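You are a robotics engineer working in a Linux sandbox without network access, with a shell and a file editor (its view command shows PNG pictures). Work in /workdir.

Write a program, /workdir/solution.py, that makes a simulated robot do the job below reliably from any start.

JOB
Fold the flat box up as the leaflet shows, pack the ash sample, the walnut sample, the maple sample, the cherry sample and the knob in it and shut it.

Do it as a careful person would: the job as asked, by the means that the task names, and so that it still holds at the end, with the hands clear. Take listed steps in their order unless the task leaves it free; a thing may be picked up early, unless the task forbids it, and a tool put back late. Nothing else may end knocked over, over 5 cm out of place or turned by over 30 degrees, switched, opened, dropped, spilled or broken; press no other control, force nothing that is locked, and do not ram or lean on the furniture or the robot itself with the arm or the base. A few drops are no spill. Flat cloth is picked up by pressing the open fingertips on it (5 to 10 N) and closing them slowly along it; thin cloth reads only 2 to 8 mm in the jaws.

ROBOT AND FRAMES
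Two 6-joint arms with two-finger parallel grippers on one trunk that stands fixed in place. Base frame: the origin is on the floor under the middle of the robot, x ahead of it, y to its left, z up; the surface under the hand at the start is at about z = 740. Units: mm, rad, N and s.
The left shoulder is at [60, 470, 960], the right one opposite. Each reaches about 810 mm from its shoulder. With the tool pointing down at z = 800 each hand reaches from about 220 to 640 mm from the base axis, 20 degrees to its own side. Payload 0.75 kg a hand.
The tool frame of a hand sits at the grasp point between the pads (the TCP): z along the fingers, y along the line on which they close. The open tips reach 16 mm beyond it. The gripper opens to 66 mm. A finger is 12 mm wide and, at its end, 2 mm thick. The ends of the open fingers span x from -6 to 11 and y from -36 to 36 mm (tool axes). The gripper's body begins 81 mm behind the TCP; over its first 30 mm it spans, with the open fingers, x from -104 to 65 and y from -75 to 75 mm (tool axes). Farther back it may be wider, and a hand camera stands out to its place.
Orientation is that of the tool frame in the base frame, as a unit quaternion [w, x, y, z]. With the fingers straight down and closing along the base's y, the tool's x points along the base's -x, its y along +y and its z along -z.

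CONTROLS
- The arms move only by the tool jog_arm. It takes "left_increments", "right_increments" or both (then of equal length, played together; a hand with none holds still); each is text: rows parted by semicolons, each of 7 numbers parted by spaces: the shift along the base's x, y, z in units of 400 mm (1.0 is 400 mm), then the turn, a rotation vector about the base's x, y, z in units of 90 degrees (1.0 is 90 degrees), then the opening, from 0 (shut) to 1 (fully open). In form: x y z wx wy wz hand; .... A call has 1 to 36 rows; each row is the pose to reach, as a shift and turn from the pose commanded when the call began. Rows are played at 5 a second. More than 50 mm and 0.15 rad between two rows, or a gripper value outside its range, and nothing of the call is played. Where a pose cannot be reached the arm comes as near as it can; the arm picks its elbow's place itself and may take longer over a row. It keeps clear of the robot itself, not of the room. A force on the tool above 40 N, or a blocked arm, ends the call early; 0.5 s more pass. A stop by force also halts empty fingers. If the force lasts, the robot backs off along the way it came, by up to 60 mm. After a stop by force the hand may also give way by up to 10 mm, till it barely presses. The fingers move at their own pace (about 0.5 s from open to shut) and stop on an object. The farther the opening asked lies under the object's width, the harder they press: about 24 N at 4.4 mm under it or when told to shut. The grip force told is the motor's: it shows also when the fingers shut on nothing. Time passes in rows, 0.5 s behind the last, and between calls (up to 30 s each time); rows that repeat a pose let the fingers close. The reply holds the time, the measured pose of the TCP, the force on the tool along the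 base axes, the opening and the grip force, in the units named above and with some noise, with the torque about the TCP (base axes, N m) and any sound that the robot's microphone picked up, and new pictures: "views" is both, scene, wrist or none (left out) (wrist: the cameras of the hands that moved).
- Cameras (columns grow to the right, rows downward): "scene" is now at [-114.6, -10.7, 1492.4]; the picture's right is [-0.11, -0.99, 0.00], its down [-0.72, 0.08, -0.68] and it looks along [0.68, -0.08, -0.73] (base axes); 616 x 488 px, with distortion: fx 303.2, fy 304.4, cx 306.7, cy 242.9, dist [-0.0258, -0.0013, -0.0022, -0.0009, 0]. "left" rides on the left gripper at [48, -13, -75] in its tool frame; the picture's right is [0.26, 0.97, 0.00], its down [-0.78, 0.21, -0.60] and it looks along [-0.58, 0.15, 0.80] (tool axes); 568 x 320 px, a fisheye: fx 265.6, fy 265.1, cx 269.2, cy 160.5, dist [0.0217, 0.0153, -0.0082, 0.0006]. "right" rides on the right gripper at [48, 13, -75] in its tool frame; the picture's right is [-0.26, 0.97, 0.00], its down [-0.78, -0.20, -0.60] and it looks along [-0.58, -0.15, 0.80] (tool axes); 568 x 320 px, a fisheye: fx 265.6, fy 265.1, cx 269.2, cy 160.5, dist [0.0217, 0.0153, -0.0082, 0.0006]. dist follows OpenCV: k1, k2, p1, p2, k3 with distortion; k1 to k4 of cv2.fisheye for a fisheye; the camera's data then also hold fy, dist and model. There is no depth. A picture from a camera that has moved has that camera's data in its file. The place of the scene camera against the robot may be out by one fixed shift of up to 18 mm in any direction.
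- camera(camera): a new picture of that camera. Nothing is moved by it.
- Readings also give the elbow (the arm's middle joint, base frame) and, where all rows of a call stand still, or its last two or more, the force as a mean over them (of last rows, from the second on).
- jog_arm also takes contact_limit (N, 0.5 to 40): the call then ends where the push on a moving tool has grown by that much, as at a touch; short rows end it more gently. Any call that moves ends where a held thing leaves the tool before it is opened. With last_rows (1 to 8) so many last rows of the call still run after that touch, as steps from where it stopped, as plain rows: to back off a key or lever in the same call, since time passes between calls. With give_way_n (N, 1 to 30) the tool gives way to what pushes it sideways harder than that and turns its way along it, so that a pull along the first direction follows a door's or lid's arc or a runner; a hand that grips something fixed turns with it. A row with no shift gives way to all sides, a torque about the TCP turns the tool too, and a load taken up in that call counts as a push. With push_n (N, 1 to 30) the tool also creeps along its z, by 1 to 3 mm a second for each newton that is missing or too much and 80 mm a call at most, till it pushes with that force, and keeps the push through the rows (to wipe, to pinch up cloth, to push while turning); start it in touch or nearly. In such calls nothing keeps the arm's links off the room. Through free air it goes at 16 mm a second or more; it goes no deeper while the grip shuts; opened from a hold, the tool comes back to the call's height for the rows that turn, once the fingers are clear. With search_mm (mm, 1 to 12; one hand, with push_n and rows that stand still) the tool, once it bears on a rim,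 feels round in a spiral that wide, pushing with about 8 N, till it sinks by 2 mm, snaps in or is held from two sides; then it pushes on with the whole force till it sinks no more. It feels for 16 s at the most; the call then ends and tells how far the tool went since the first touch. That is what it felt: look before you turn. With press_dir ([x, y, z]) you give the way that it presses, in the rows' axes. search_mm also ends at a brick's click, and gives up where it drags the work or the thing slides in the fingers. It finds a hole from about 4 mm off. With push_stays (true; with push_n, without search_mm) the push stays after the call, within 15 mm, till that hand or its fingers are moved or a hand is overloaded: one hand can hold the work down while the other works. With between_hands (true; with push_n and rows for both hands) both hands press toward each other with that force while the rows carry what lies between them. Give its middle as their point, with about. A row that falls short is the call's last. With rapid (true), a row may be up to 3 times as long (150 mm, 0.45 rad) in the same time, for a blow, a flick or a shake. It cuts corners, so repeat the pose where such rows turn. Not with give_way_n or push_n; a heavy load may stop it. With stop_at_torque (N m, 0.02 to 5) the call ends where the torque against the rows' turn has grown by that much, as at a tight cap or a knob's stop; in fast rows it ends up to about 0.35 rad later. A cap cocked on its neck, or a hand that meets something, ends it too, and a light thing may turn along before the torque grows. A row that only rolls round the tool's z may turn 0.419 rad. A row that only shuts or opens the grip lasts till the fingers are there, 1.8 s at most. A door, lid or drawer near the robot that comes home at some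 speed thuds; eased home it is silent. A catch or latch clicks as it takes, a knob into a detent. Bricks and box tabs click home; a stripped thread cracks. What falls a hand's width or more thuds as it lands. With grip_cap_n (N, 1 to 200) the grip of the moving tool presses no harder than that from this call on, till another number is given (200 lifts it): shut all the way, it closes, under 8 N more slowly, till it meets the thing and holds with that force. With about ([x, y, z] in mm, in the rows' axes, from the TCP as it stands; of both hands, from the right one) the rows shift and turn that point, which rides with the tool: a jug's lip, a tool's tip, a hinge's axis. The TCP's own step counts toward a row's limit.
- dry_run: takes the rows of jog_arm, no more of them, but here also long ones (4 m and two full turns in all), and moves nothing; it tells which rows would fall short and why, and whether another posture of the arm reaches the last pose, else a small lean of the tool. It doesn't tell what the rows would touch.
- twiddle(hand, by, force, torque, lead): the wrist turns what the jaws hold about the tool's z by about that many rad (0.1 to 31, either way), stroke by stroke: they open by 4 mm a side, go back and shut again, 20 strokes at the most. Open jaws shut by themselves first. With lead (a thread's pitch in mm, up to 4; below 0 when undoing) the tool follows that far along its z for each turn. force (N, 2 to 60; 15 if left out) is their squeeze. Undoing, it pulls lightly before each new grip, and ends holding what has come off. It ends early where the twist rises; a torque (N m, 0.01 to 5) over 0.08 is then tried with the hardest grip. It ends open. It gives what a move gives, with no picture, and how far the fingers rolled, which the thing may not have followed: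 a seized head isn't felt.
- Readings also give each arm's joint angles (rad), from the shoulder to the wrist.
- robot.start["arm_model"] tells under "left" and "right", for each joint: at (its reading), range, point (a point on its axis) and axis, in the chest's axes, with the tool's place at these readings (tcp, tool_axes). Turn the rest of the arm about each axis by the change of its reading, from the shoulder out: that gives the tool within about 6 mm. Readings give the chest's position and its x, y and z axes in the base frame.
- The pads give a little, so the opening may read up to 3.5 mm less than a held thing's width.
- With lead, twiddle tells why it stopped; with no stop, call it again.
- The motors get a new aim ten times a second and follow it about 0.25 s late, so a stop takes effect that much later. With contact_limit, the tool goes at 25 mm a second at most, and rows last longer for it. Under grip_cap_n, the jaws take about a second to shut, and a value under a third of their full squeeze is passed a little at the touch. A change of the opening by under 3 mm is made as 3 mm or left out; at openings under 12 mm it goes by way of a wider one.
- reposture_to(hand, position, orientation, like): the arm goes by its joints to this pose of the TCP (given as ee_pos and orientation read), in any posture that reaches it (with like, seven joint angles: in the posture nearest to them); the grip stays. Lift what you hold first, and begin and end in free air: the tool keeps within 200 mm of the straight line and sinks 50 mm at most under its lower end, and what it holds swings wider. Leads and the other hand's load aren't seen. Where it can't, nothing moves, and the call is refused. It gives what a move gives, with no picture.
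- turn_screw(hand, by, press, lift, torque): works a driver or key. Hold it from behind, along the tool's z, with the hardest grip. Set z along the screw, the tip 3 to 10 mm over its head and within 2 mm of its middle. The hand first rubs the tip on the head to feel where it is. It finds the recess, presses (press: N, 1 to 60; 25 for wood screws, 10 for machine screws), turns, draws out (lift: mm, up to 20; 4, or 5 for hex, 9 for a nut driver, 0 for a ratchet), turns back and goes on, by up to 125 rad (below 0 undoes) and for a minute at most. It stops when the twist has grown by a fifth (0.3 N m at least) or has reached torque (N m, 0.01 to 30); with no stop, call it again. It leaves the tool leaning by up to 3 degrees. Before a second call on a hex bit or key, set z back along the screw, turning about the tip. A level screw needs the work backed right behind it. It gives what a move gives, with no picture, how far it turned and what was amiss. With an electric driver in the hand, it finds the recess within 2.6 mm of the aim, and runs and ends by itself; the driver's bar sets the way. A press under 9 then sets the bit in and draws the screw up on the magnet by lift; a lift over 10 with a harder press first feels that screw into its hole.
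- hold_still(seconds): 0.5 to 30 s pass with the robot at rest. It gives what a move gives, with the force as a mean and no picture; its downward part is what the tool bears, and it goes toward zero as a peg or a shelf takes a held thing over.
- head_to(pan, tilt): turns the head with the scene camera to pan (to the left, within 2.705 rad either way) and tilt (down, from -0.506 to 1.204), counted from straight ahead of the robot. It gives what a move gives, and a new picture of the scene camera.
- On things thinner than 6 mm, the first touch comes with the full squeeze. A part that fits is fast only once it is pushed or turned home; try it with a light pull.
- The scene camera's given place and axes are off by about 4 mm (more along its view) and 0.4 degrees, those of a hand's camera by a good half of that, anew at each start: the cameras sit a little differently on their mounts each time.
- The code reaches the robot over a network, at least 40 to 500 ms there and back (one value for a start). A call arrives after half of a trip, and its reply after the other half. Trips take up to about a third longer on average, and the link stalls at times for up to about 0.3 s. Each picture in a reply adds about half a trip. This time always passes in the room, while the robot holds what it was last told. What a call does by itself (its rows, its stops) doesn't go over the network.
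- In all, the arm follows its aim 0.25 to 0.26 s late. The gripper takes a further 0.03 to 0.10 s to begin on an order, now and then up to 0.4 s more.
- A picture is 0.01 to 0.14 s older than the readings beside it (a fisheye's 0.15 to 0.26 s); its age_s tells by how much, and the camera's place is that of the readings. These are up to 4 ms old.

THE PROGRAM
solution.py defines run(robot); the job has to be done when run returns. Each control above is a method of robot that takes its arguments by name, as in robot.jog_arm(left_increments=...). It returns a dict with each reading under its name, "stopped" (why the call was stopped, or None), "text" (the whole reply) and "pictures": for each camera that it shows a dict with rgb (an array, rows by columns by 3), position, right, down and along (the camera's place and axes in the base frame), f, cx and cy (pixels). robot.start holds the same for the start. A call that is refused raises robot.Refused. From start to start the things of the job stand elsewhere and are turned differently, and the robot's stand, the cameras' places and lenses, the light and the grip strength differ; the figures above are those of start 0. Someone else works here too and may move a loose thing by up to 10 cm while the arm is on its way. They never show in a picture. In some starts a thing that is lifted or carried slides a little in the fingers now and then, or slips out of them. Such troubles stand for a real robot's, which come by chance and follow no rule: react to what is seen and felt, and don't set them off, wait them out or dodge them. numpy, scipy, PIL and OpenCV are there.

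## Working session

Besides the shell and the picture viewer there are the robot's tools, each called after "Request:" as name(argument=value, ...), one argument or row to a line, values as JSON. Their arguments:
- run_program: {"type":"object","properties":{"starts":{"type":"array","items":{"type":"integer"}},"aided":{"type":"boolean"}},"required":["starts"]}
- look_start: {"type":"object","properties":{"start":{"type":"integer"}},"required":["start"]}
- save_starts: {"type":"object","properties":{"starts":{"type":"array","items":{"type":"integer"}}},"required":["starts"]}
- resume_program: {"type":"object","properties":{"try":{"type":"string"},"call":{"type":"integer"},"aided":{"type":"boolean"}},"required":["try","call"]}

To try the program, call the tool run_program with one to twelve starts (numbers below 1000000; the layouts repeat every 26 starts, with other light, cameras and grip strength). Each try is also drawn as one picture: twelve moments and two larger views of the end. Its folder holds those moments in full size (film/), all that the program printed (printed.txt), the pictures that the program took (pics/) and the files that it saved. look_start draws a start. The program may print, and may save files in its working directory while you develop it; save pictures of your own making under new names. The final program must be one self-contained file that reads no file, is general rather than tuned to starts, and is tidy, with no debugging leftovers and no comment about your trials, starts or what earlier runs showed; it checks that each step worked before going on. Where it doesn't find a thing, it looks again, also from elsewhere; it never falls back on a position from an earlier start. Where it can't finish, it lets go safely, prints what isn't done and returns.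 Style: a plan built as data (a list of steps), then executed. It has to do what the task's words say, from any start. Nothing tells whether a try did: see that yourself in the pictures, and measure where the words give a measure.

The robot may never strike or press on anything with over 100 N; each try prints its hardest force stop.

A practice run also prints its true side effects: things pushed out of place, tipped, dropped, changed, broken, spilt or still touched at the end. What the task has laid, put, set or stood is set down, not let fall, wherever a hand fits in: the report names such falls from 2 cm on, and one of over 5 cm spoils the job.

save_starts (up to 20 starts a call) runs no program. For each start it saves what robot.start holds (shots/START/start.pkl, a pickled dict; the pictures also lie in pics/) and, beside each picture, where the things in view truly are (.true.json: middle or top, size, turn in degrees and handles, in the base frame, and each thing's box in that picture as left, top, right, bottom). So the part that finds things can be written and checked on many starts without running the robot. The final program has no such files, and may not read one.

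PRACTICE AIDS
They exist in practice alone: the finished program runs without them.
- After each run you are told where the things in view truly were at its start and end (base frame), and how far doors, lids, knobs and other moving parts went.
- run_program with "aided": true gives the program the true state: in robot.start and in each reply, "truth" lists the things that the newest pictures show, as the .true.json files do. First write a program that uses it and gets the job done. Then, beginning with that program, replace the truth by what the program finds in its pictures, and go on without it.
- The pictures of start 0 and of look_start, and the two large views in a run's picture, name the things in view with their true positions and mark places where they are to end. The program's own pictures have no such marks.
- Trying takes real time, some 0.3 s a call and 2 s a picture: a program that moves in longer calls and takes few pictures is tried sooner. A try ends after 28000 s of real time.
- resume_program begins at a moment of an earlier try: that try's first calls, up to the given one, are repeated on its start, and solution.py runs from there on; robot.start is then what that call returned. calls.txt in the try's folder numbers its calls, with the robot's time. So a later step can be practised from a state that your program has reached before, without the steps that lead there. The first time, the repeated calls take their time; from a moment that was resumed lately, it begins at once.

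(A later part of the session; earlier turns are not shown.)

```bash
cd /workdir && cat src/p1*.py src/p2*.py
```

```text
"""Fold a flat mailer box, pack four wood samples and a knob in it, and shut it.

The program finds the blank, calibrates both arms against its outline, clears a place to work,
and then runs PLAN. Card springs back, so every crease that has to stand is bent well past its
angle. Each step looks first, checks its result, and is tried again after a setback.

Lengths are in mm, forces in N, joint angles in rad and all other angles in degrees. The box has
its own axes: u across it, away from the robot, and v from the lid toward the front wall.
"""
import re
from collections import namedtuple

import cv2
import numpy as np
from scipy.spatial import cKDTree
from scipy.spatial.transform import Rotation

X, Y, Z = np.eye(3)
NO_FORCE = np.zeros(3)
TABLE = 740.0


class Setback(Exception):
    """A step did not go as planned."""


# ---------------------------------------------------------------- geometry

def sin(angle):
    return np.sin(np.radians(angle))


def cos(angle):
    return np.cos(np.radians(angle))


def heading(v):
    return np.degrees(np.arctan2(v[1], v[0]))


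def wrap(angle, period=360):
    return (angle + period / 2) % period - period / 2


def norm(v):
    return np.linalg.norm(v, axis=-1)


def unit(v):
    return v / np.maximum(norm(v), 1e-9)[..., None]


def spin(vector):
    """The matrix of a rotation vector in rad."""
    return cv2.Rodrigues(np.array(vector, float))[0]


def about(axis, angle):
    return spin(axis * np.radians(angle))


def turn(end, start):
    """The rotation vector that takes one orientation to another."""
    return Rotation.from_matrix(end @ start.T).as_rotvec()


def frame(fingers, closing):
    """The tool's axes from the way its fingers point and the line on which they close."""
    z = unit(fingers)
    y = unit(closing - z * (closing @ z))
    return np.column_stack([np.cross(y, z), y, z])


def pointing(azimuth, tilt=0, roll=0):
    """A tool whose fingers point toward an azimuth, tilted from straight down."""
    return about(Z, azimuth) @ about(Y, 180 - tilt) @ about(Z, roll)


def leaning(closing, side, tilt, toe=0, roll=1):
    """A tool that leans to one side; toe turns its tips toward the closing direction."""
    z = -Z * cos(tilt) - side * sin(tilt)
    return frame(z * cos(toe) + closing * sin(toe), roll * (closing * cos(toe) - z * sin(toe)))


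def raised(outward, angle):
    """The way along a panel that lay flat toward outward and has been raised by an angle."""
    return outward * cos(angle) + Z * sin(angle)


# ---------------------------------------------------------------- the things

def mirrored(half):
    return half + [(-u, v) for u, v in half[::-1]]


def box_layout():
    """Each panel of the blank: its parent, a point on its crease, its outward way, its outline."""
    panels = {
        "base": (None, None, None, mirrored([(91.5, 91.5), (91.5, -91.5)])),
        "front wall": ("base", (0, 91.5), (0, 1), mirrored([(90, 142.5), (90, 91.5)])),
        "wall top": ("front wall", (0, 142.5), (0, 1), mirrored([(89, 150), (89, 142.5)])),
        "inner wall": ("wall top", (0, 150), (0, 1), mirrored([(86.1, 198.5), (88.5, 150)])),
        "back wall": ("base", (0, -91.5), (0, -1), mirrored([(90, -91.5), (90, -142.8)])),
        "lid": ("back wall", (0, -142.8), (0, -1), mirrored([(87, -142.8), (87, -316)])),
        "flap": ("lid", (0, -316), (0, -1), mirrored([(81.5, -316), (70, -357.8)]))}
    side = [(91.5, 88.3), (142.5, 88.3), (142.5, -88.3), (91.5, -88.3)]
    ear = [(95.5, 88.3), (95.5, 147.8), (130.4, 147.8), (140.5, 127.5), (140.5, 88.3)]
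    wing = [(87, -147.2), (104.4, -157.3), (116.6, -172.1), (129.3, -196.2), (129.3, -292.2),
            (87, -314.5)]
    tab = [(33, 198.5), (33, 201.5), (67, 201.5), (67, 198.5)]
    for name, s in (("near", -1), ("far", 1)):
        panels[f"{name} side"] = ("base", (91.5 * s, 0), (s, 0), np.multiply(side, (s, 1)))
        panels[f"{name} wing"] = ("lid", (87 * s, 0), (s, 0), np.multiply(wing, (s, 1)))
        panels[f"{name} tab"] = ("inner wall", (0, 198.5), (0, 1), np.multiply(tab, (s, 1)))
        for end, t in (("front", 1), ("back", -1)):
            panels[f"{name} {end} ear"] = (f"{name} side", (0, 88.3 * t), (0, t),
                                           np.multiply(ear, (s, t)))
    return panels


PANELS = box_layout()


class Prism:
    """A convex outline with a thickness, with points along its rims and over its top."""

    def __init__(self, outline, thickness, spacing):
        corners = np.array(outline, float)
        sides = np.roll(corners, -1, axis=0) - corners
        normals = unit(sides[:, ::-1] * [1, -1])
        normals *= np.sign(((corners - corners.mean(0)) * normals).sum(1))[:, None]
        half = thickness / 2
        self.normals = np.vstack([np.c_[normals, np.zeros(len(corners))], Z, -Z])
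        self.offsets = np.r_[(corners * normals).sum(1), half, half]
        rim = [(*(corner + side * (k + 0.5) / n), z, *unit(side), 0)
               for corner, side in zip(corners, sides)
               for n in [max(1, int(norm(side) / spacing))] for k in range(n) for z in (half, -half)]
        self.rim, self.along = np.hsplit(np.array(rim), 2)
        axes = [np.arange(lo + spacing / 2, hi, spacing * 2) for lo, hi in
                zip(corners.min(0), corners.max(0))]
        grid = np.array([(u, v, half) for u in axes[0] for v in axes[1]]).reshape(-1, 3)
        self.top = grid[(grid @ self.normals[:-2].T < self.offsets[:-2]).all(1)]

    def hit(self, origin, rays):
        """Which rays, in the prism's own axes, pass through it."""
        slope = rays @ self.normals.T + 1e-12
        depth = (self.offsets - self.normals @ origin) / slope
        entry = np.where(slope < 0, depth, 0).max(1)
        return np.maximum(entry, 0) < np.where(slope > 0, depth, np.inf).min(1)


class Body:
    """Prisms that lie on the table at a pose: x, y and yaw."""
    warmth = 0.11

    def __init__(self, name, prisms=None):
        self.name, self.prisms = name, prisms
        self.pose, self.floor = np.zeros(3), TABLE

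    @property
    def axes(self):
        return about(Z, self.pose[2])

    def at(self, u, v, height=0):
        return np.array([*self.pose[:2], self.floor]) + self.axes @ [u, v, height]

    def local(self, point):
        return (point - self.at(0, 0)) @ self.axes

    def hit(self, origin, rays, names=None):
        hit = np.zeros(len(rays), bool)
        for name, (axes, shift) in self.places().items():
            if names is None or name in names:
                hit |= self.prisms[name].hit((origin - shift) @ axes, rays @ axes)
        return hit

    def rims(self):
        """Points along all rims, and the way each rim runs there."""
        placed = [(self.prisms[name], *place) for name, place in self.places().items()]
        return (np.vstack([shift + prism.rim @ axes.T for prism, axes, shift in placed]),
                np.vstack([prism.along @ axes.T for prism, axes, shift in placed]))

    def surface(self):
        return np.vstack([shift + self.prisms[name].top @ axes.T
                          for name, (axes, shift) in self.places().items()])


class Box(Body):
    def __init__(self):
        super().__init__("box", {name: Prism(panel[3], 3, 6) for name, panel in PANELS.items()})
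        self.angles = dict.fromkeys(PANELS, 0.0)

    def places(self):
        places = {"base": (self.axes, self.at(0, 0, 1.5))}
        for name, (parent, crease, outward, _) in PANELS.items():
            if parent:
                axes, shift = places[parent]
                fold = about(np.array([outward[1], -outward[0], 0.0]), self.angles[name])
                crease = np.array([*crease, 0.0])
                places[name] = (axes @ fold, shift + axes @ (crease - fold @ crease))
        return places


class Thing(Body):
    """A sample or the knob, in tiers of length, width, bottom and top. Its u axis is its long
    way; the fingers close across that."""
    warmth = 0.05

    def __init__(self, name, tiers):
        self.tiers, self.seen, self.packed = tiers, False, False
        length, self.width, _, self.height = tiers[-1]
        self.round = length == self.width
        super().__init__(name, {k: Prism(self.outline(*tier[:2]), tier[3] - tier[2], 3)
                                for k, tier in enumerate(tiers)})
        self.ring = Prism(self.outline(length + 22, self.width + 22), 0, 6).rim[::2] + Z * self.height / 2

    def outline(self, length, width):
        if self.round:
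            return [(width / 2 * cos(a), width / 2 * sin(a)) for a in range(0, 360, 15)]
        return mirrored([(length / 2, width / 2), (length / 2, -width / 2)])

    def places(self):
        return {k: (self.axes, self.at(0, 0, (tier[2] + tier[3]) / 2)) for k, tier in enumerate(self.tiers)}
# ---------------------------------------------------------------- the arms

SIDE = {"left": 1, "right": -1}
LOWEST = np.array([-3.054, -1.815, 0.035, -3.054, -1.832, -3.054])
HIGHEST = np.array([3.054, 1.221, 3.106, 3.054, 2.199, 3.054])
UPPER_ARM, FOREARM, HAND = np.array([59.5, 0, 300]), 300.0, 199.8
TIP = np.array([2.5, 0, 16])
STIFFNESS = np.array([65, 265, 227, 15, 72, 10])        # of the joints, N m / rad
LAG = np.array([5.5, 11, 7.5, 3, 2, 4.5]) / 1000        # behind a command, from friction
SAG = np.array([0, -17, -9, 0, -3, 0]) / 1000           # command that offsets the arm's weight
FULL_GAP = 66

# How far off the readings may be: joint offsets, a shift and a turn in the base frame, and the
# shift and turn of the hand's camera on its mount.
ARM_DOUBT = np.repeat([0.02, 0.04, 8, 0.012, 2.5, 0.004], 3)


def shoulder(name):
    return np.array([60, 470 * SIDE[name], 960.0])


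def forward(name, q):
    """The TCP and the tool's axes at joint angles q."""
    s = -SIDE[name]
    axes = spin(Z * s * q[0]) @ spin(Y * q[1])
    elbow = shoulder(name) + axes @ UPPER_ARM
    axes = axes @ spin(Y * q[2])
    wrist = elbow + axes[:, 2] * FOREARM
    axes = axes @ spin(Z * s * q[3]) @ spin(Y * q[4]) @ spin(Z * s * q[5])
    return wrist + axes[:, 2] * HAND, axes


def inverse(name, tcp, axes):
    """Joint angles for a pose, with the wrist bent down; None beyond the arm's reach."""
    s = -SIDE[name]
    w = tcp - HAND * axes[:, 2] - shoulder(name)
    upper, offset = norm(UPPER_ARM), np.arctan2(UPPER_ARM[0], UPPER_ARM[2])
    c = (w @ w - upper ** 2 - FOREARM ** 2) / (2 * upper * FOREARM)
    if abs(c) > 1:
        return None
    waist, bend = np.arctan2(w[1], w[0]), np.arccos(c)
    lift = (np.arctan2(norm(w[:2]), w[2]) - offset
            - np.arctan2(FOREARM * np.sin(bend), upper + FOREARM * c))
    m = (spin(Z * waist) @ spin(Y * (lift + bend + offset))).T @ axes
    return np.array([s * waist, lift, bend + offset, s * np.arctan2(m[1, 2], m[0, 2]),
                     np.arccos(np.clip(m[2, 2], -1, 1)), s * np.arctan2(m[2, 1], -m[2, 0])])


def true_pose(name, q, errors):
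    tcp, axes = forward(name, q + errors[:6])
    return tcp + errors[6:9], spin(errors[9:12]) @ axes


def jacobian(place, q):
    return np.array([place(q + step) - place(q) for step in np.eye(6) * 1e-4]).T * 1e4


def block(*spans):
    """Points on the faces of a block."""
    ticks = [np.linspace(lo, hi, int(np.ceil((hi - lo) / 12)) + 1) for lo, hi in spans]
    points = np.array(np.meshgrid(*ticks)).reshape(3, -1).T
    return points[np.any([np.isin(points[:, i], spans[i]) for i in range(3)], axis=0)]


GRIPPER = np.vstack([block((-25, 25), (-75, 75), (-119, -72)),
                     block((25, 65), (-30, 30), (-105, -72)),
                     block((-104, -25), (-28, 28), (-150, -100)),
                     block((-35, 35), (-35, 35), (-200, -119))])
FINGER = np.array([(x, y, 16 - d) for d in (0, 4, 9, 16, 24, 34, 46, 60, 74, 88)
                   for x in np.linspace(-2.5 - min(d, 50) * 0.49, 7.5 + min(d, 60) * 0.22, 3)
                   for y in (0, 2 + min(d, 50) * 0.49)])

Row = namedtuple("Row", "tcp axes gap q")


class Hand:
    """Queues rows for one arm. Its targets are true places of the fingertips: between them
    (finger 0), or at the inner face of one finger (1 or -1, along the tool's y). Places,
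    orientations and forces are given in the axes of the body that the hand works on."""

    def __init__(self, name, reply, body):
        self.name, self.body, self.errors = name, body, np.zeros(18)
        self.rows, self.sag, self.lag = [], SAG.copy(), np.zeros(6)
        self.read(reply)
        self.q, self.gap, self.force = self.measured, self.width, NO_FORCE
        self.command = forward(name, self.q)

    def read(self, reply):
        q = np.delete(np.array(reply[f"{self.name}_joint angles"]), 2)
        miss = reply[f"{self.name}_ee_pos"] - forward(self.name, q)[0]
        self.measured = q + np.linalg.pinv(jacobian(lambda a: forward(self.name, a)[0], q)) @ miss
        self.width = reply[f"{self.name}_finger_gap"]

    def pose(self, q, finger=0, gap=0):
        tcp, axes = true_pose(self.name, q, self.errors)
        return self.body.local(tcp + axes @ (TIP + Y * finger * gap / 2)), self.body.axes.T @ axes

    def aim(self, finger=0):
        return self.pose(self.q, finger, self.gap)

    def now(self, finger=0):
        return self.pose(self.measured, finger, self.width)[0]

    def push(self):
        """The force that the fingertips exert, judged by how far they trail their aim."""
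        moves = jacobian(lambda q: self.pose(q)[0], self.q)
        compliance = moves @ (moves / STIFFNESS).T / 1000
        return self.force + np.linalg.solve(compliance, self.aim()[0] - self.now())

    def solve(self, point, axes, finger=0, gap=0):
        point, axes = self.body.at(*point), self.body.axes @ axes
        tcp = point - axes @ (TIP + Y * finger * gap / 2) - self.errors[6:9]
        q = inverse(self.name, tcp, spin(-self.errors[9:12]) @ axes)
        if q is None or ((q - self.errors[:6] - LOWEST) * (HIGHEST - q + self.errors[:6]) < 0).any():
            raise Setback(f"the {self.name} hand cannot reach {point.round()}")
        return q - self.errors[:6]

    def reaches(self, point, axes):
        """Whether the arm takes this pose with room to spare."""
        try:
            q = self.solve(point, axes)
        except Setback:
            return False
        return q[1] < 1.15 and q[2] > 0.5 and 0.25 < q[4] < 2.1 and np.abs(q[[3, 5]]).max() < 2.9

    def outline(self, q, gap):
        """Points on the gripper, and points along the middle of the arm's links."""
        tcp, axes = true_pose(self.name, q, self.errors)
        finger = FINGER + Y * gap / 2
        root = shoulder(self.name)
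        elbow = root + spin(-Z * SIDE[self.name] * q[0]) @ spin(Y * q[1]) @ UPPER_ARM
        links = np.vstack([np.linspace(tcp - HAND * axes[:, 2], elbow, 16),
                           np.linspace(elbow, root, 10)])
        return tcp + np.vstack([finger, finger * [1, -1, 1], GRIPPER]) @ axes.T, links

    def queue(self, q, gap, force, finger=0):
        """One row, commanded so far beyond q that the soft joints exert the force there."""
        self.lag = np.clip(self.lag + (q - self.q) / 0.002, -1, 1)
        self.q, self.gap, self.force = q, gap, force
        command = q + self.sag + LAG * self.lag
        if force.any():
            command += force @ jacobian(lambda a: self.pose(a, finger, gap)[0], q) / STIFFNESS / 1000
        self.rows.append(Row(*forward(self.name, command), gap, q))

    def line(self, point=None, axes=None, gap=None, force=None, finger=0, step=8, rows=1):
        """Straight to a pose, gap and force; what is left out stays as it is."""
        (point0, axes0), gap0, force0 = self.aim(finger), self.gap, self.force
        shift = np.zeros(3) if point is None else point - point0
        twist = np.zeros(3) if axes is None else turn(axes, axes0)
        gap, force = gap0 if gap is None else gap, force0 if force is None else force
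        rows = int(np.ceil(max(rows, norm(shift) / step, norm(twist) * 100 / min(step, 12))))
        for t in np.arange(1, rows + 1) / rows:
            opening = gap0 + (gap - gap0) * t
            q = self.solve(point0 + shift * t, spin(twist * t) @ axes0, finger, opening)
            self.queue(q, opening, force0 + (force - force0) * t, finger)

    def by(self, shift, **how):
        self.line(self.aim()[0] + shift, **how)

    def swing(self, point, axes, gap=None, finger=0):
        """By the joints to a pose."""
        gap = self.gap if gap is None else gap
        self.sweep(self.solve(point, axes, finger, gap), gap)

    def sweep(self, q, gap):
        start = self.q
        poses = [forward(self.name, a) for a in np.linspace(start, q, 11)]
        rows = max(max(norm(a[0] - b[0]) / 4, norm(turn(a[1], b[1])) / 0.0125)
                   for a, b in zip(poses, poses[1:]))
        for a in np.linspace(start, q, int(max(rows, np.abs(q - start).max() / 0.2)) + 2)[1:]:
            self.queue(a, gap, NO_FORCE)


class Rig:
    """Plays the queued rows of both hands and keeps track of what has been commanded."""

    def __init__(self, robot, body):
        self.robot = robot
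        self.hands = [Hand(name, robot.start, body) for name in SIDE]
        self.calls = self.clicks = 0

    def take(self, reply):
        self.calls += 1
        for hand in self.hands:
            hand.read(reply)
        self.clicks += sum(line.count("click") for line in reply["text"].splitlines()
                           if line.startswith("heard"))

    def room(self, rows):
        """The distance between the two arms."""
        (a, links_a), (b, links_b) = [hand.outline(row.q, row.gap)
                                      for hand, row in zip(self.hands, rows)]
        a, links_a = cKDTree(a), cKDTree(links_a)
        return min(a.query(b)[0].min(), a.query(links_b)[0].min() - 40,
                   links_a.query(b)[0].min() - 40, links_a.query(links_b)[0].min() - 80)

    def play(self, hold=1, settle=False, loaded=False, **options):
        """With settle, the hands end in free air, and learn how far they rest off their aim.
        Card may leave the fingers on the way; a thing that they are loaded with may not."""
        moving = [hand for hand in self.hands if hand.rows]
        queues = [hand.rows or [Row(*hand.command, hand.gap, hand.q)] for hand in self.hands]
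        count = max(len(queue) for queue in queues) + hold
        todo = [[queue[min(k, len(queue) - 1)] for queue in queues] for k in range(count)]
        for hand in moving:
            hand.rows = []
        if min(self.room(rows) for rows in todo[::-3]) < 2:
            raise Setback("the arms would meet")
        named = moving
        while todo:
            todo = self.divided(todo)
            part, todo = todo[:36], todo[36:]
            reply = self.send(part, named, options)
            if reply["stopped"]:
                self.yielded()
                if loaded or "held thing" not in reply["stopped"]:
                    raise Setback(reply["stopped"])
                row = int(re.search(r"row (\d+)", reply["stopped"] + " row 1").group(1))
                done = min(row, len(part)) - 1
                todo, named = [part[done]] + part[done:] + todo, self.hands
        for hand in moving:
            if norm(hand.aim()[0] - hand.now()) > 45:
                raise Setback(f"the {hand.name} hand did not get where it was sent")
            if settle:
                hand.sag += (hand.q - hand.measured) * [0.8, 0.8, 0.8, 0.4, 0.6, 0.4]

    def divided(self, todo):
        """The same path in rows that are short enough for the robot."""
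        short, before = [], [hand.command for hand in self.hands]
        for rows in todo:
            steps = [(a[0], a[1], b.tcp - a[0], turn(b.axes, a[1]), b) for a, b in zip(before, rows)]
            n = int(max(max(norm(step[2]) / 48, norm(step[3]) / 0.145) for step in steps)) + 1
            short += [[row._replace(tcp=tcp + shift * k / n, axes=spin(twist * k / n) @ axes)
                       for tcp, axes, shift, twist, row in steps] for k in range(1, n + 1)]
            before = rows
        return short

    def send(self, part, named, options):
        increments = {}
        for hand, rows in zip(self.hands, zip(*part)):
            if hand in named:
                tcp, axes = hand.command
                table = [[*(row.tcp - tcp) / 400, *turn(row.axes, axes) / (np.pi / 2),
                          np.clip(row.gap / FULL_GAP, 0, 1)] for row in rows]
                increments[f"{hand.name}_increments"] = "; ".join(
                    " ".join(f"{value:.5f}" for value in line) for line in table)
        reply = self.robot.jog_arm(**increments, **options)
        for hand, row in zip(self.hands, part[-1]):
            hand.command = row[:2]
        self.take(reply)
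        return reply

    def yielded(self):
        """A stop leaves both arms commanded to where they were, and those in the air sink a little."""
        for hand in self.hands:
            sunk = np.minimum(hand.sag + LAG, 0) * [0, 1, 1, 0, 0, 0] * (hand.force[2] > -8)
            hand.command = forward(hand.name, hand.measured + sunk)

    def home(self):
        """Both arms by their joints to poses clear of the table, which fixes their commands anew."""
        for hand in self.hands:
            tcp, axes = np.array([330, 330 * SIDE[hand.name], 1050.0]), pointing(0)
            q = inverse(hand.name, tcp, axes)
            self.take(self.robot.reposture_to(
                hand=hand.name, position=tcp.tolist(), like=np.insert(q, 2, 0).tolist(),
                orientation=np.roll(Rotation.from_matrix(axes).as_quat(), 1).tolist()))
            hand.rows, hand.sag, hand.force = [], SAG.copy(), NO_FORCE
            hand.command, hand.q = (tcp, axes), q - SAG
```

```bash
cd /workdir && cat src/p3.py && sed -n 1,200p src/p4.py
```

```text
# ---------------------------------------------------------------- seeing

SCENE_DOUBT = np.repeat([10, 0.007], 3)     # shift and turn of the scene camera


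class View:
    """A picture, balanced so that the table is white, with the place of its camera."""

    def __init__(self, picture, hand=None, errors=None):
        self.lens, self.hand = picture, hand
        self.errors = hand.errors if hand else errors
        self.told = (np.array(picture["position"], float),
                     np.column_stack([picture[axis] for axis in ("right", "down", "along")]))
        if hand:
            self.q = hand.measured
            tcp, axes = forward(hand.name, self.q)
            self.told = (self.told[0] - tcp) @ axes, axes.T @ self.told[1]
        self.slack = np.zeros(6)
        self.slack_doubt = np.repeat([0.8, 0.003] if hand else [1.2, 0.0005], 3)
        self.place()
        self.balance(cv2.GaussianBlur(picture["rgb"].astype(np.float32), (0, 0), 0.7))

    def place(self):
        """Works out the camera's pose from the known errors, and this picture's own slack."""
        errors, (eye, axes) = self.errors, self.told
        eye, axes = eye + errors[-6:-3], spin(errors[-3:]) @ axes
        if self.hand:
            tcp, tool = true_pose(self.hand.name, self.q, errors)
            eye, axes = tcp + tool @ eye, tool @ axes
        self.eye, self.axes = eye - axes @ self.slack[:3], axes @ spin(-self.slack[3:])

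    def balance(self, rgb):
        pixels = np.mgrid[0:rgb.shape[1]:4, 0:rgb.shape[0]:4].reshape(2, -1).T
        rays = self.rays(pixels)
        x, y, _ = (self.eye + rays * ((TABLE - self.eye[2]) / np.minimum(rays[:, 2:], -1e-3))).T
        colours = rgb[pixels[:, 1], pixels[:, 0]]
        colours = np.vstack([colours[(np.abs(x - 460) < 190) & (np.abs(y + 150) < 500)], [1, 1, 1]])
        level = np.percentile(colours[:, 2], 97)
        white = colours[colours[:, 2] >= 0.76 * level]
        unclipped = white[white.max(1) < 250]
        white = unclipped if len(unclipped) > 30 else white
        self.rgb = rgb / (np.median(white / white[:, 2:], axis=0) * level).astype(np.float32)

    def pixels(self, points):
        """Where points in the camera's own axes show."""
        (x, y, z), k = np.moveaxis(points, -1, 0), self.lens["dist"]
        if self.lens["model"] == "fisheye":
            radius = np.hypot(x, y) + 1e-9
            angle = np.minimum(np.arctan2(radius, z), 1.6)
            scale = angle * np.polyval([*k[3::-1], 1], angle ** 2) / radius
            a, b = x * scale, y * scale
        else:
            x, y = x / np.maximum(z, 1), y / np.maximum(z, 1)
            r2 = x * x + y * y
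            scale = 1 + r2 * (k[0] + r2 * k[1])
            a = x * scale + 2 * k[2] * x * y + k[3] * (r2 + 2 * x * x)
            b = y * scale + 2 * k[3] * x * y + k[2] * (r2 + 2 * y * y)
        return np.stack([a * self.lens["f"] + self.lens["cx"],
                         b * self.lens["fy"] + self.lens["cy"]], axis=-1)

    def project(self, points):
        return self.pixels((points - self.eye) @ self.axes)

    def rays(self, pixels):
        lens = self.lens
        if len(pixels) == 0:
            return np.zeros((0, 3))
        matrix = np.array([[lens["f"], 0, lens["cx"]], [0, lens["fy"], lens["cy"]], [0, 0, 1]])
        undistort = cv2.fisheye.undistortPoints if lens["model"] == "fisheye" else cv2.undistortPoints
        flat = undistort(np.array(pixels, float).reshape(-1, 1, 2), matrix, np.array(lens["dist"]))
        return np.c_[flat[:, 0], np.ones(len(flat))] @ self.axes.T

    def inside(self, pixels, margin=0):
        return ((pixels >= margin) & (pixels < np.array(self.rgb.shape[1::-1]) - 1 - margin)).all(-1)

    def evidence(self, body):
        """A map that is 1 where the body's material shows, -1 on the table, and 0 on the arms."""
        return np.subtract(*classify(self.rgb, body.warmth), dtype=np.float32)

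    def sample(self, image, points):
        pixels = self.project(points)
        inside = self.inside(pixels)
        index = np.rint(pixels * inside[..., None]).astype(int)
        return image[index[..., 1], index[..., 0]] * inside


def classify(rgb, warmth):
    """Which balanced colours are card or wood, and which are the table."""
    red, blue = rgb[..., 0], rgb[..., 2]
    warm = (red - blue) / (red + blue + 0.02)
    return (warm > warmth) & (red > 0.17), (np.abs(warm) < 0.7 * warmth) & (blue > 0.42)


def edges(view, body, reach):
    """Looks for the body's silhouette up to reach pixels from where it should be.

    Returns the rim points that were found, their pixels, the silhouette's normals there, and
    the number of points at which the picture plainly disagrees."""
    points, along = body.rims()
    pixels = view.project(points)
    normals = unit((view.project(points + along) - pixels)[:, ::-1] * [1, -1])
    index = np.nonzero(view.inside(pixels, 4))[0]

    def covered(offset):
        return body.hit(view.eye, view.rays(pixels[index] + normals[index] * offset))

    ahead, behind = covered(0.2), covered(-0.2)
    normals[index[ahead]] *= -1
    index = index[ahead != behind]
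    index = index[~covered(4) & covered(-3)]
    pixels, normals = pixels[index], normals[index]
    if len(index) == 0:
        return index, pixels, normals, 0
    offsets = np.arange(-reach - 3, reach + 3.1, 0.5)
    lines = (pixels[:, None] + normals[:, None] * offsets[:, None]).astype(np.float32)
    colours = cv2.remap(view.rgb, lines[..., 0], lines[..., 1], cv2.INTER_LINEAR)
    material, table = classify(colours, body.warmth)
    tint = colours[..., 0] - colours[..., 2]
    drop = tint[:, 4:-8] - tint[:, 8:-4]
    before, here, after = drop[:, :-2], drop[:, 1:-1], drop[:, 2:]
    valid = (here >= before) & (here > after) & material[:, 2:-12] & table[:, 13:-1]
    best = np.argmax(here * valid / (1 + (offsets[7:-7] / reach) ** 2), axis=1)
    row = np.arange(len(index))
    found = valid[row, best] & (here[row, best] > 0.02)
    bulge = np.minimum(before - 2 * here + after, -1e-9)[row, best]
    shift = offsets[7:-7][best] + 0.25 * (before - after)[row, best] / bulge
    wrong = ~found & (table[:, :6].all(1) | material[:, -6:].all(1))
    return index[found], (pixels + normals * shift[:, None])[found], normals[found], wrong.sum()


def adjust(views, body, unknowns, reaches):
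    """Fits the body's silhouette to the pictures.

    An unknown is an array or dict, a key into it, and how far its value may be off. Returns how
    many points of each picture agree with the result, and how many disagree."""
    start = np.array([store[key] for store, key, _ in unknowns], float)
    doubt = np.concatenate([[u[2] for u in unknowns]] + [view.slack_doubt for view in views])
    count = len(unknowns)

    def in_cameras(found):
        points = body.rims()[0]
        for view in views:
            view.place()
        return np.vstack([(points[f[0]] - view.eye) @ view.axes for view, f in zip(views, found)])

    for reach in reaches:
        found = [edges(view, body, reach if view.hand else min(reach, 2 + reach / 4)) for view in views]
        points = in_cameras(found)
        parts = np.split(np.arange(len(points)), np.cumsum([len(f[0]) for f in found])[:-1])
        miss, slopes = np.zeros(len(points)), np.zeros((len(points), 3))
        matrix = np.zeros((len(points), len(doubt)))
        for k, (view, part, (_, pixels, normals, _)) in enumerate(zip(views, parts, found)):
            across = [((view.pixels(points[part] + step) - pixels) * normals).sum(1)
                      for step in (0, X, Y, Z)]
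            miss[part], slopes[part] = across[0], np.transpose(across[1:] - across[0])
            matrix[part, count + 6 * k:count + 6 * k + 6] = np.c_[
                slopes[part], np.cross(points[part], slopes[part])] * view.slack_doubt
        for k, (store, key, spread) in enumerate(unknowns):
            store[key] += spread / 100
            matrix[:, k] = ((in_cameras(found) - points) * slopes).sum(1) * 100
            store[key] -= spread / 100
        now = np.concatenate([[store[key] for store, key, _ in unknowns] - start]
                             + [view.slack for view in views]) / doubt
        step = np.zeros(len(doubt))
        for scale in np.geomspace(reach / 2, max(0.5, reach / 8), 6):
            weighted = matrix.T / (1 + ((miss + matrix @ step) / scale) ** 2) / (scale + 0.5) ** 2
            step = -np.linalg.solve(weighted @ matrix + np.eye(len(step)), weighted @ miss + now)
        miss, step = miss + matrix @ step, step * doubt
        for (store, key, _), change in zip(unknowns, step):
            store[key] += change
        for view, change in zip(views, step[count:].reshape(-1, 6)):
            view.slack += change
            view.place()
    agree = np.array([(np.abs(miss[part]) < 1.2).sum() for part in parts])
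    return agree, np.array([len(part) + f[3] for part, f in zip(parts, found)]) - agree


def pose_unknowns(body, shift=15, yaw=6):
    return [(body.pose, 0, shift), (body.pose, 1, shift), (body.pose, 2, yaw)]


def search(views, body, spans, step, yaws, hide=()):
    """Moves the body to the pose on a grid that fits the pictures best; returns its score.

    Small things must also have table around them, and what is in hide does not count."""
    points = body.local(body.surface())
    points = points[::len(points) // 200 + 1]
    weights = np.full(len(points), 1 / len(points))
    if isinstance(body, Thing):
        points = np.vstack([points, body.ring])
        weights = np.r_[weights, np.full(len(body.ring), -1 / len(body.ring))] / 2
    grid = np.array(np.meshgrid(*[np.arange(lo, hi + 1, step) for lo, hi in spans], body.floor))
    grid = grid.reshape(3, -1).T
    scores = np.zeros((len(yaws), len(grid)))
    for view in views:
        image = view.evidence(body)
        for other in hide:
            pixels = np.argwhere(image > 0)
            image[tuple(pixels[other.hit(view.eye, view.rays(pixels[:, ::-1]))].T)] = -1
        for score, yaw in zip(scores, yaws):
            score += view.sample(image, grid[:, None] + points @ about(Z, yaw).T) @ weights
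    k, n = np.unravel_index(scores.argmax(), scores.shape)
    body.pose[:] = *grid[n, :2], yaws[k]
    return scores[k, n] / len(views)


def around(body, shift):
    return [(value - shift, value + shift) for value in body.pose[:2]]


def align(view, box):
    """Turns and shifts an uncalibrated hand camera till the blank shows where it should.
    Returns whether it then does."""
    points = box.surface()[::3]
    image = cv2.GaussianBlur(view.evidence(box), (0, 0), 2)
    rim = box.rims()[0][::4]
    ring = rim + unit(rim - box.at(0, -80, 1.5)) * 20
    ring = ring[~np.any([box.hit(point + Z * 50, -Z[None]) for point in ring], axis=1)]
    tcp = true_pose(view.hand.name, view.q, view.errors)[0]
    best = np.zeros(3)
    for size in (0.035, 0.012):
        twists = best + size * (np.indices((7, 7, 7)).reshape(3, -1).T - 3)
        turns = Rotation.from_rotvec(-twists).as_matrix().transpose(0, 2, 1)
        on, off = [view.sample(image, tcp + (p - tcp) @ turns).mean(1) for p in (points, ring)]
        best = twists[(on - off / 2 - norm(twists) / 5).argmax()]
    view.slack[3:] = -best @ view.axes
    view.slack[:3] = -np.cross(best, view.eye - tcp) @ view.axes
    view.place()
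    usual, view.slack_doubt = view.slack_doubt, np.repeat([10, 0.05], 3)
    agree, disagree = adjust([view], box, [], (24, 12, 6, 3))
    view.slack_doubt = usual
    return agree[0] > 50 + 2 * disagree[0]


def hinge_angle(views, box, panel, angles):
    """Of the angles that explain the pictures best, the one nearest to the expected angle."""
    expected = box.angles[panel]
    carried = [panel]
    for name, (parent, *_) in PANELS.items():
        if parent in carried:
            carried.append(name)
    scores = np.zeros(len(angles))
    for view in views:
        image = view.evidence(box)
        image[::2] *= view.hand is None
        stride = 3 if view.hand else 1
        pixels = np.argwhere(image[::stride, ::stride]) * stride
        rays = view.rays(pixels[:, ::-1])
        reach = box.at(0, -80) - view.eye
        near = norm(np.cross(unit(rays), reach)) < 320
        rays, values = rays[near], image[tuple(pixels[near].T)]
        free = ~box.hit(view.eye, rays, set(PANELS) - set(carried))
        for k, box.angles[panel] in enumerate(angles):
            scores[k] += values[free] @ box.hit(view.eye, rays[free], carried)
    good = np.array(angles)[scores >= scores.max() - 0.08 * np.ptp(scores) - 8]
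    box.angles[panel] = float(np.clip(expected, good.min(), good.max()))
    return box.angles[panel]




# ---------------------------------------------------------------- moves that all steps use

THINGS = {f"{wood} sample": [(70, 48, 0, 18)] for wood in ("ash", "walnut", "maple", "cherry")}
THINGS["knob"] = [(24, 24, 0, 15), (33.5, 33.5, 15, 22)]
REST = {name: inverse(name, np.array([330, 330 * side, 916.0]), pointing(0))
        for name, side in SIDE.items()}

Station = namedtuple("Station", "pose mover")
Hold = namedtuple("Hold", "hand point lean roll gap force")


def on_corner(point, axes):
    """Where a leaning fingertip's middle is when its lower corner is at the point."""
    return np.array(point, float) + Z * 6.5 * abs(axes[2, 0])


class Job:
    """The robot, and what it knows of the things on the table."""

    def __init__(self, robot):
        self.robot, self.box = robot, Box()
        self.things = {name: Thing(name, tiers) for name, tiers in THINGS.items()}
        self.rig = Rig(robot, self.box)
        self.left, self.right = self.rig.hands
        self.play = self.rig.play
        self.scene_errors = np.zeros(6)
        self.station = self.hold = None

    def view(self, hand=None):
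        name = hand.name if hand else "scene"
        return View(self.robot.camera(camera=name)["pictures"][name], hand, self.scene_errors)

    def look(self, *hands, bent=()):
        """Finds the box anew, from the scene camera and these hands' cameras. The angles of
        the creases that have just been bent may be far from what is expected."""
        box, views = self.box, [self.view(hand) for hand in (None, *hands)]
        for panel in bent:
            hinge_angle(views, box, panel, np.arange(-40, 131, 5))
        angles = [(box.angles, name, 6 if name in bent else 3)
                  for name, angle in box.angles.items() if angle]
        for moved in (False, True):
            if moved:
                search(views[:1], box, around(box, 120), 8, box.pose[2] + np.arange(-40, 41, 5))
            agree, disagree = adjust(views, box, pose_unknowns(box) + angles, (16, 8, 4, 3))
            if agree.sum() > 40 + 2 * disagree.sum():
                return
        raise Setback("the box is not to be seen")

    def in_place(self, margin=1.0):
        """Whether the box is near enough to its station."""
        off = self.box.pose - self.station.pose
        return norm(off[:2]) < 7 * margin and abs(off[2]) < 2.5 * margin

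    def hover(self, hand, point, axes, gap, finger=0, height=70):
        """Brings a hand over a point of the box, and makes sure that the box is still there."""
        before = self.box.at(*point)
        hand.swing(point + Z * height, axes, gap, finger)
        self.play(settle=True)
        self.look(hand)
        if norm(self.box.at(*point) - before) > 20:
            raise Setback("the box has moved")

    def descend(self, hand, point, axes=None, finger=0, **options):
        """Down to 4 mm over a point in stages, so that the arm's sag is taken out."""
        for height, step in ((12, 20), (4, 4)):
            hand.line(point + Z * height, axes, finger=finger, step=step)
            self.play(settle=True, **options)

    def press(self, hand, point, axes, gap, force):
        point = on_corner(point, axes)
        self.descend(hand, point, axes)
        hand.line(point, gap=gap, step=2)
        hand.line(force=-Z * force, rows=3)
        self.play()
        if abs(hand.now()[2] - point[2]) > 8:
            raise Setback(f"the {hand.name} hand does not bear on the {hand.body.name}")

    def ease(self, hand):
        """Takes the force off the fingertips where they are."""
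        hand.line(np.r_[hand.now()[:2], hand.aim()[0][2]], force=NO_FORCE, rows=2)

    def slide(self, hands, pose, force):
        """Drags the body on which the hands press to a pose."""
        grips = [(hand, np.r_[hand.now()[:2], hand.aim()[0][2]], hand.aim()[1]) for hand in hands]
        hands[0].body.pose[:] = pose
        rows = max(norm(point - hand.aim()[0]) for hand, point, _ in grips) / 10
        for hand, point, axes in grips:
            hand.line(force=(0.4 * unit(point - hand.aim()[0]) - Z) * force, rows=2)
            hand.line(point, axes, step=12, rows=max(rows, 2))
        self.play()
        for _ in range(4):
            if any(norm((hand.now() - point)[:2]) > 2.5 for hand, point, _ in grips):
                for hand in hands:
                    hand.line(force=np.r_[hand.push()[:2], -force], rows=2)
                self.play()
        for hand in hands:
            self.ease(hand)
            hand.by(Z * 70, step=15)
        self.play()

    def withdraw(self, *hands):
        """The hands rise and go to their sides of the table; one that holds the box goes last."""
        holder = self.hold and self.hold.hand
        for hand in sorted(hands or self.rig.hands, key=lambda hand: hand.name == holder):
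            hand.body = self.box
            if hand.name == holder:
                self.ease(hand)
                self.hold = None
            if norm(hand.q - REST[hand.name]) > 0.01:
                hand.by(Z * max(0, 95 - hand.aim()[0][2]), force=NO_FORCE, step=15)
                hand.sweep(REST[hand.name], FULL_GAP)
                self.play(settle=True, grip_cap_n=200)

    def recover(self):
        """Lets go, backs both hands out of whatever they were doing, and starts them afresh."""
        holder = self.hold and self.hold.hand
        self.hold = None
        for hand in self.rig.hands:
            hand.rows, hand.body = [], self.box
        for hand in sorted(self.rig.hands, key=lambda hand: hand.name == holder):
            hand.q, hand.gap, hand.force = hand.measured, hand.width, NO_FORCE
            hand.line(gap=min(hand.width + 14, FULL_GAP), rows=4)
            try:
                hand.by(-hand.aim()[1][:, 2] * 50, step=8)
                hand.by(Z * 50, step=12)
            except Setback:
                pass
            self.play(grip_cap_n=200)
        self.withdraw()
        self.rig.home()
        self.withdraw()

    def prepare(self, station, hold):
        """Sees that the box is at its station, held as the next step needs it."""
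        if station is None or (station, hold) == (self.station, self.hold) and self.in_place(2):
            return
        margin = 2 if station == self.station else 1
        self.station = station
        self.withdraw()
        self.look()
        for attempt in range(5):
            if self.in_place(margin + attempt / 4):
                break
            station.mover(self, station.pose)
            self.withdraw()
            self.look()
        else:
            raise Setback("the box does not stay where it is put")
        if hold:
            hand = getattr(self, hold.hand)
            axes = leaning(X, Y * SIDE[hold.hand], hold.lean, 0, hold.roll)
            self.hover(hand, np.array(hold.point), axes, hold.gap)
            self.hold = hold
            self.press(hand, hold.point, axes, hold.gap, hold.force)

    def expect(self, panel, least, most=130):
        angle = self.box.angles[panel]
        if not least <= angle <= most:
            raise Setback(f"the {panel} stands at {angle:.0f} degrees")


def touching(hand, point):
    """The most upright orientation in which a hand reaches a point, or None."""
    radial = heading(point - hand.body.local(shoulder(hand.name)))
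    return next((pointing(radial, tilt) for tilt in range(0, 51, 5)
                 if hand.reaches(point, pointing(radial, tilt))), None)


def drag(job, pose):
    """Slides the blank under the fingertips. It takes both hands to turn it truly, but the
    right one may have to bring it within reach of the left first."""
    grips = [(job.right, np.array([0, -60, 3.0]), leaning(X, Y, 0, 0, -1), FULL_GAP)]
    if norm(job.box.pose[:2] - pose[:2]) < 100:
        grips = [(hand, point, touching(hand, point), 10) for hand, point in
                 ((job.right, np.array([0, -170, 3.0])), (job.left, np.array([0, 115, 3.0])))]
    for hand, point, axes, gap in grips:
        if axes is None:
            raise Setback("the blank is out of reach")
        job.hover(hand, point, axes, gap)
        job.press(hand, point, axes, gap, 10)
    job.slide([grip[0] for grip in grips], pose, 10)


def tow(job, pose, hand, point, axes):
    """Slides the box by a standing wall."""
    job.hover(hand, point, axes, 40)
    hand.line(point, axes, step=12)
    hand.line(gap=0, rows=3)
    job.play(2)
    job.box.pose[:] = pose
    hand.line(point, axes, step=10)
    job.play(settle=True)
    hand.line(rows=2)
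    hand.line(gap=33, rows=3)
    hand.by(Z * 65, step=15)
    job.play()
```

```bash
cd /workdir && sed -n 200,460p src/p4.py
```

```text
def tow_by_side(job, pose):
    tow(job, pose, job.right, np.array([-92.5, -10, 30]), leaning(X, -Y, 15, 0, -1))


def tow_by_front(job, pose):
    tow(job, pose, job.left, np.array([0, 88, 25.0]), leaning(Y, X, 0))


# ---------------------------------------------------------------- calibrating

def viewpoints(hand, random):
    """Varied joint angles, each safe to go to from the last, at which the hand sees the blank."""
    for _ in range(20000):
        target = np.array([random.uniform(-90, 90), random.uniform(-260, 140), 0])
        azimuth = heading(target - hand.body.local(shoulder(hand.name))) + random.uniform(-70, 70)
        axes = pointing(azimuth, random.uniform(-15, 50), random.uniform(-170, 170))
        sight = axes @ unit(np.array([-0.35, 0, 0.9]))
        point = target - sight * random.uniform(150, 320) - axes @ [45, 0, -91]
        if sight[2] > -0.6 or not hand.reaches(point, axes):
            continue
        q = hand.solve(point, axes)
        if abs(q[3]) < 1.6 and np.abs(q - hand.q).max() < 2.2:
            x, y, z = np.vstack([hand.outline(a, FULL_GAP)[0] for a in np.linspace(q, hand.q, 8)[:-1]]).T
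            if x.min() > 200 and x.max() < 620 and z.min() > TABLE + 55:
                yield q


def find_blank(job):
    view, box = job.view(), job.box
    search([view], box, [(250, 630), (-450, 80)], 14, np.arange(-72, 73, 6))
    agree, disagree = adjust([view], box, pose_unknowns(box, 30, 10), (16, 8, 4, 3))
    if agree[0] < 100 + 2 * disagree[0]:
        raise Setback("the blank is not to be seen")
    return view


def calibrate(job):
    """Finds the errors of both arms and all cameras from many looks at the blank's outline."""
    box, random = job.box, np.random.default_rng(job.rig.calls)
    job.rig.home()
    job.rig.take(job.robot.head_to(pan=random.uniform(-0.1, 0.1), tilt=0.9))
    views = [find_blank(job)]
    for hand, other in (job.rig.hands[::-1], job.rig.hands):
        other.sweep(inverse(other.name, np.array([330, 520 * SIDE[other.name], 1050]), pointing(0)), FULL_GAP)
        job.play()
        good = []
        for _, q in zip(range(14), viewpoints(hand, random)):
            hand.sweep(q, FULL_GAP)
            job.play(3)
            view = job.view(hand)
            good += [view] * int(align(view, box))
            if len(good) == 8:
                break
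        else:
            raise Setback(f"the {hand.name} hand's camera does not find the blank")
        views += good
        hand.sweep(inverse(hand.name, np.array([330, 330 * SIDE[hand.name], 1050]), pointing(0)), FULL_GAP)
        job.play()
    job.withdraw()
    before = box.pose.copy()
    find_blank(job)
    if norm(box.pose - before) > 3:
        raise Setback("the blank has moved")
    unknowns = [(job.scene_errors, *doubt) for doubt in enumerate(SCENE_DOUBT)]
    unknowns += [(hand.errors, *doubt) for hand in job.rig.hands for doubt in enumerate(ARM_DOUBT)]
    agree, disagree = adjust(views, box, pose_unknowns(box, 30, 5) + unknowns, (6, 8, 4, 3))
    if agree.sum() < 4 * disagree.sum():
        raise Setback("the cameras do not agree")


# ---------------------------------------------------------------- the samples and the knob

SLOTS = [(x, 305, -90) for x in (330, 400, 468, 538, 605)]      # where they wait


def find_things(job):
    """Finds all things that are not packed: first where they were, else anywhere."""
    job.withdraw()
    job.look()
    things = [thing for thing in job.things.values() if not thing.packed]
    views = [job.view()]
    for closer in (None, (430, 60), (430, 260), (380, -60)):
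        if closer:
            tcp = np.array([*closer, 1000.0])
            job.left.sweep(inverse("left", tcp, pointing(-20, 10, 0)), FULL_GAP)
            job.play(2)
            views.append(job.view(job.left))
        found = [thing for thing in things if thing.seen and
                 search(views[:1], thing, around(thing, 6), 3, thing.pose[2:], [job.box]) > 0.5]
        for thing in things:
            yaws = [0] if thing.round else np.arange(-90, 90, 15)
            if thing not in found and search(views, thing, [(250, 680), (-330, 370)], 6, yaws,
                                             [job.box] + found) > 0.55:
                found.append(thing)
        if len(found) == len(things):
            break
    else:
        raise Setback(f"the {[t for t in things if t not in found][0].name} is not to be seen")
    if not any(thing.seen for thing in things):
        tell_woods_apart(views[0], [thing for thing in things if not thing.round])
    for thing in things:
        thing.seen = True


def tell_woods_apart(view, samples):
    """Walnut is the darkest; of the others cherry has the deepest colour and maple the palest."""
    woods = []
    for sample in samples:
        pixels = np.rint(view.project(sample.surface())).astype(int)
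        colours = view.rgb[pixels[:, 1], pixels[:, 0]]
        red, _, blue = np.median(colours[np.argsort(colours[:, 2])[:len(colours) // 2]], axis=0)
        woods.append((red, blue / red, sample.pose.copy()))
    walnut, *others = sorted(woods, key=lambda wood: wood[0])
    cherry, ash, maple = sorted(others, key=lambda wood: wood[1])
    for sample, wood in zip(samples, (ash, walnut, maple, cherry)):
        sample.pose[:] = wood[2]


def grip_point(thing):
    return Z * (12 if thing.round else 7)


def choose_grip(job, thing, most_tilt):
    """Turns the thing's axes so that the left hand can point along them, and returns the most
    upright orientation that it reaches with its fingers clear of the other things."""
    hand, point, yaw = job.left, grip_point(thing), thing.pose[2]
    hand.body = thing
    radial = heading(thing.at(0, 0) - shoulder("left"))
    others = [t.rims()[0] for t in job.things.values() if t is not thing and not t.packed]
    yaws = radial + np.array([0, -30, 30, -60, 60, -90]) if thing.round else [
        radial + wrap(yaw - radial, 180)]
    for tilt in range(0, most_tilt + 1, 5):
        for thing.pose[2] in yaws:
            axes = pointing(0, tilt)
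            if hand.reaches(point, axes):
                gripper = hand.outline(hand.solve(point, axes), thing.width + 14)[0]
                if all(cKDTree(gripper).query(rim)[0].min() > 5 for rim in others):
                    return axes
    thing.pose[2] = yaw
    return None


def sight(job, thing, point, axes, gap):
    """Brings the left hand over a thing and measures its pose from there."""
    hand = job.left
    hand.swing(point + Z * 70 + axes[:, 0] * 25, axes, gap)
    job.play(2, settle=True)
    views = [job.view(hand)]
    yaws = thing.pose[2] + (np.zeros(1) if thing.round else np.arange(-15, 16, 5))
    if search(views, thing, around(thing, 24), 3, yaws, [job.box]) < 0.45:
        raise Setback(f"the {thing.name} has moved")
    adjust(views, thing, pose_unknowns(thing, 4, 0.01 if thing.round else 5), (10, 6, 4))


def take(job, thing, axes):
    hand, point = job.left, grip_point(thing)
    sight(job, thing, point, axes, thing.width + 14)
    hand.line(point + Z * thing.height, axes, step=15)
    job.play(settle=True)
    hand.line(point + Z * 3, step=6)
    job.play()
    if hand.now()[2] > point[2] + 9:
        raise Setback(f"the fingers do not get past the {thing.name}")
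    hand.line(point, step=3)
    hand.line(gap=thing.width - 8, rows=3)
    job.play(2)
    if not holds(hand, thing):
        raise Setback(f"the {thing.name} is not in the fingers")


def holds(hand, thing):
    return abs(hand.width - thing.width + 1) < 4.5


def put(job, thing, axes, pose, floor, lift):
    """Carries the thing in the left hand to a pose, sets it down and lets go."""
    hand, point = job.left, grip_point(thing)
    hand.by(Z * (point[2] + lift - hand.aim()[0][2]), step=12)
    lift += thing.floor - floor
    thing.pose[:], thing.floor = pose, floor
    for height, step in ((lift, 20), (22, 12), (4, 6)):
        hand.line(point + Z * height, axes, step=step)
        job.play(settle=True, loaded=True)
        if not holds(hand, thing):
            raise Setback(f"the {thing.name} has slipped out of the fingers")
    hand.line(point - Z, step=2)
    job.play()
    hand.line(gap=thing.width + 5, rows=3)
    job.play()
    hand.by(Z * (lift + 10), step=15)
    job.play()


def move(job, thing, axes, pose, floor, lift):
    take(job, thing, axes)
    origin = thing.pose.copy()
    try:
        put(job, thing, axes, pose, floor, lift)
    except Setback:
        if holds(job.left, thing):
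            job.left.rows, job.left.q = [], job.left.measured
            put(job, thing, axes, origin, TABLE, lift)
        thing.floor = TABLE
        raise


def pull_closer(job, thing):
    """Slides a thing that cannot be gripped where it lies toward the left shoulder."""
    hand, point = job.left, Z * thing.height
    hand.body = thing
    axes = touching(hand, point)
    if axes is None:
        raise Setback(f"the {thing.name} is out of reach")
    sight(job, thing, point, axes, FULL_GAP)
    hand.line(point + Z * 30, axes, thing.width / 2, step=15)
    job.press(hand, point, axes, thing.width / 2, 8)
    job.slide([hand], (520, 190, thing.pose[2] - wrap(thing.pose[2] + 30, 180) / 2), 8)


def set_aside(job):
    """Puts the samples and the knob in a row at the left end of the table."""
    for _ in range(2 * len(SLOTS) + 1):
        find_things(job)
        things = list(job.things.values())
        waiting = sorted((thing for thing in things if thing.pose[1] < SLOTS[0][1] - 20),
                         key=lambda thing: norm(thing.at(0, 0) - shoulder("left")))
        if not waiting:
            return
        for thing in waiting:
            free = [slot for slot in SLOTS if all(
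                np.any(np.abs(other.pose - slot)[:2] > (58, 80)) for other in things if other is not thing)]
            axes = choose_grip(job, thing, 30)
            if free and axes is not None:
                move(job, thing, axes, free[0], TABLE, 36)
                break
        else:
            pull_closer(job, waiting[0])
    raise Setback("the table is not clear")


def pack(job, name, place):
    thing, box = job.things[name], job.box
    find_things(job)
    if not job.in_place(2):
        raise Setback("the box has moved")
    axes = choose_grip(job, thing, 15)
    if axes is None:
        pull_closer(job, thing)
        raise Setback(f"the {name} could not be gripped where it lay")
    u, v, yaw = place
    move(job, thing, axes, (*box.at(u, v)[:2], box.pose[2] + yaw), TABLE + 3, 68)
    thing.packed = True
```

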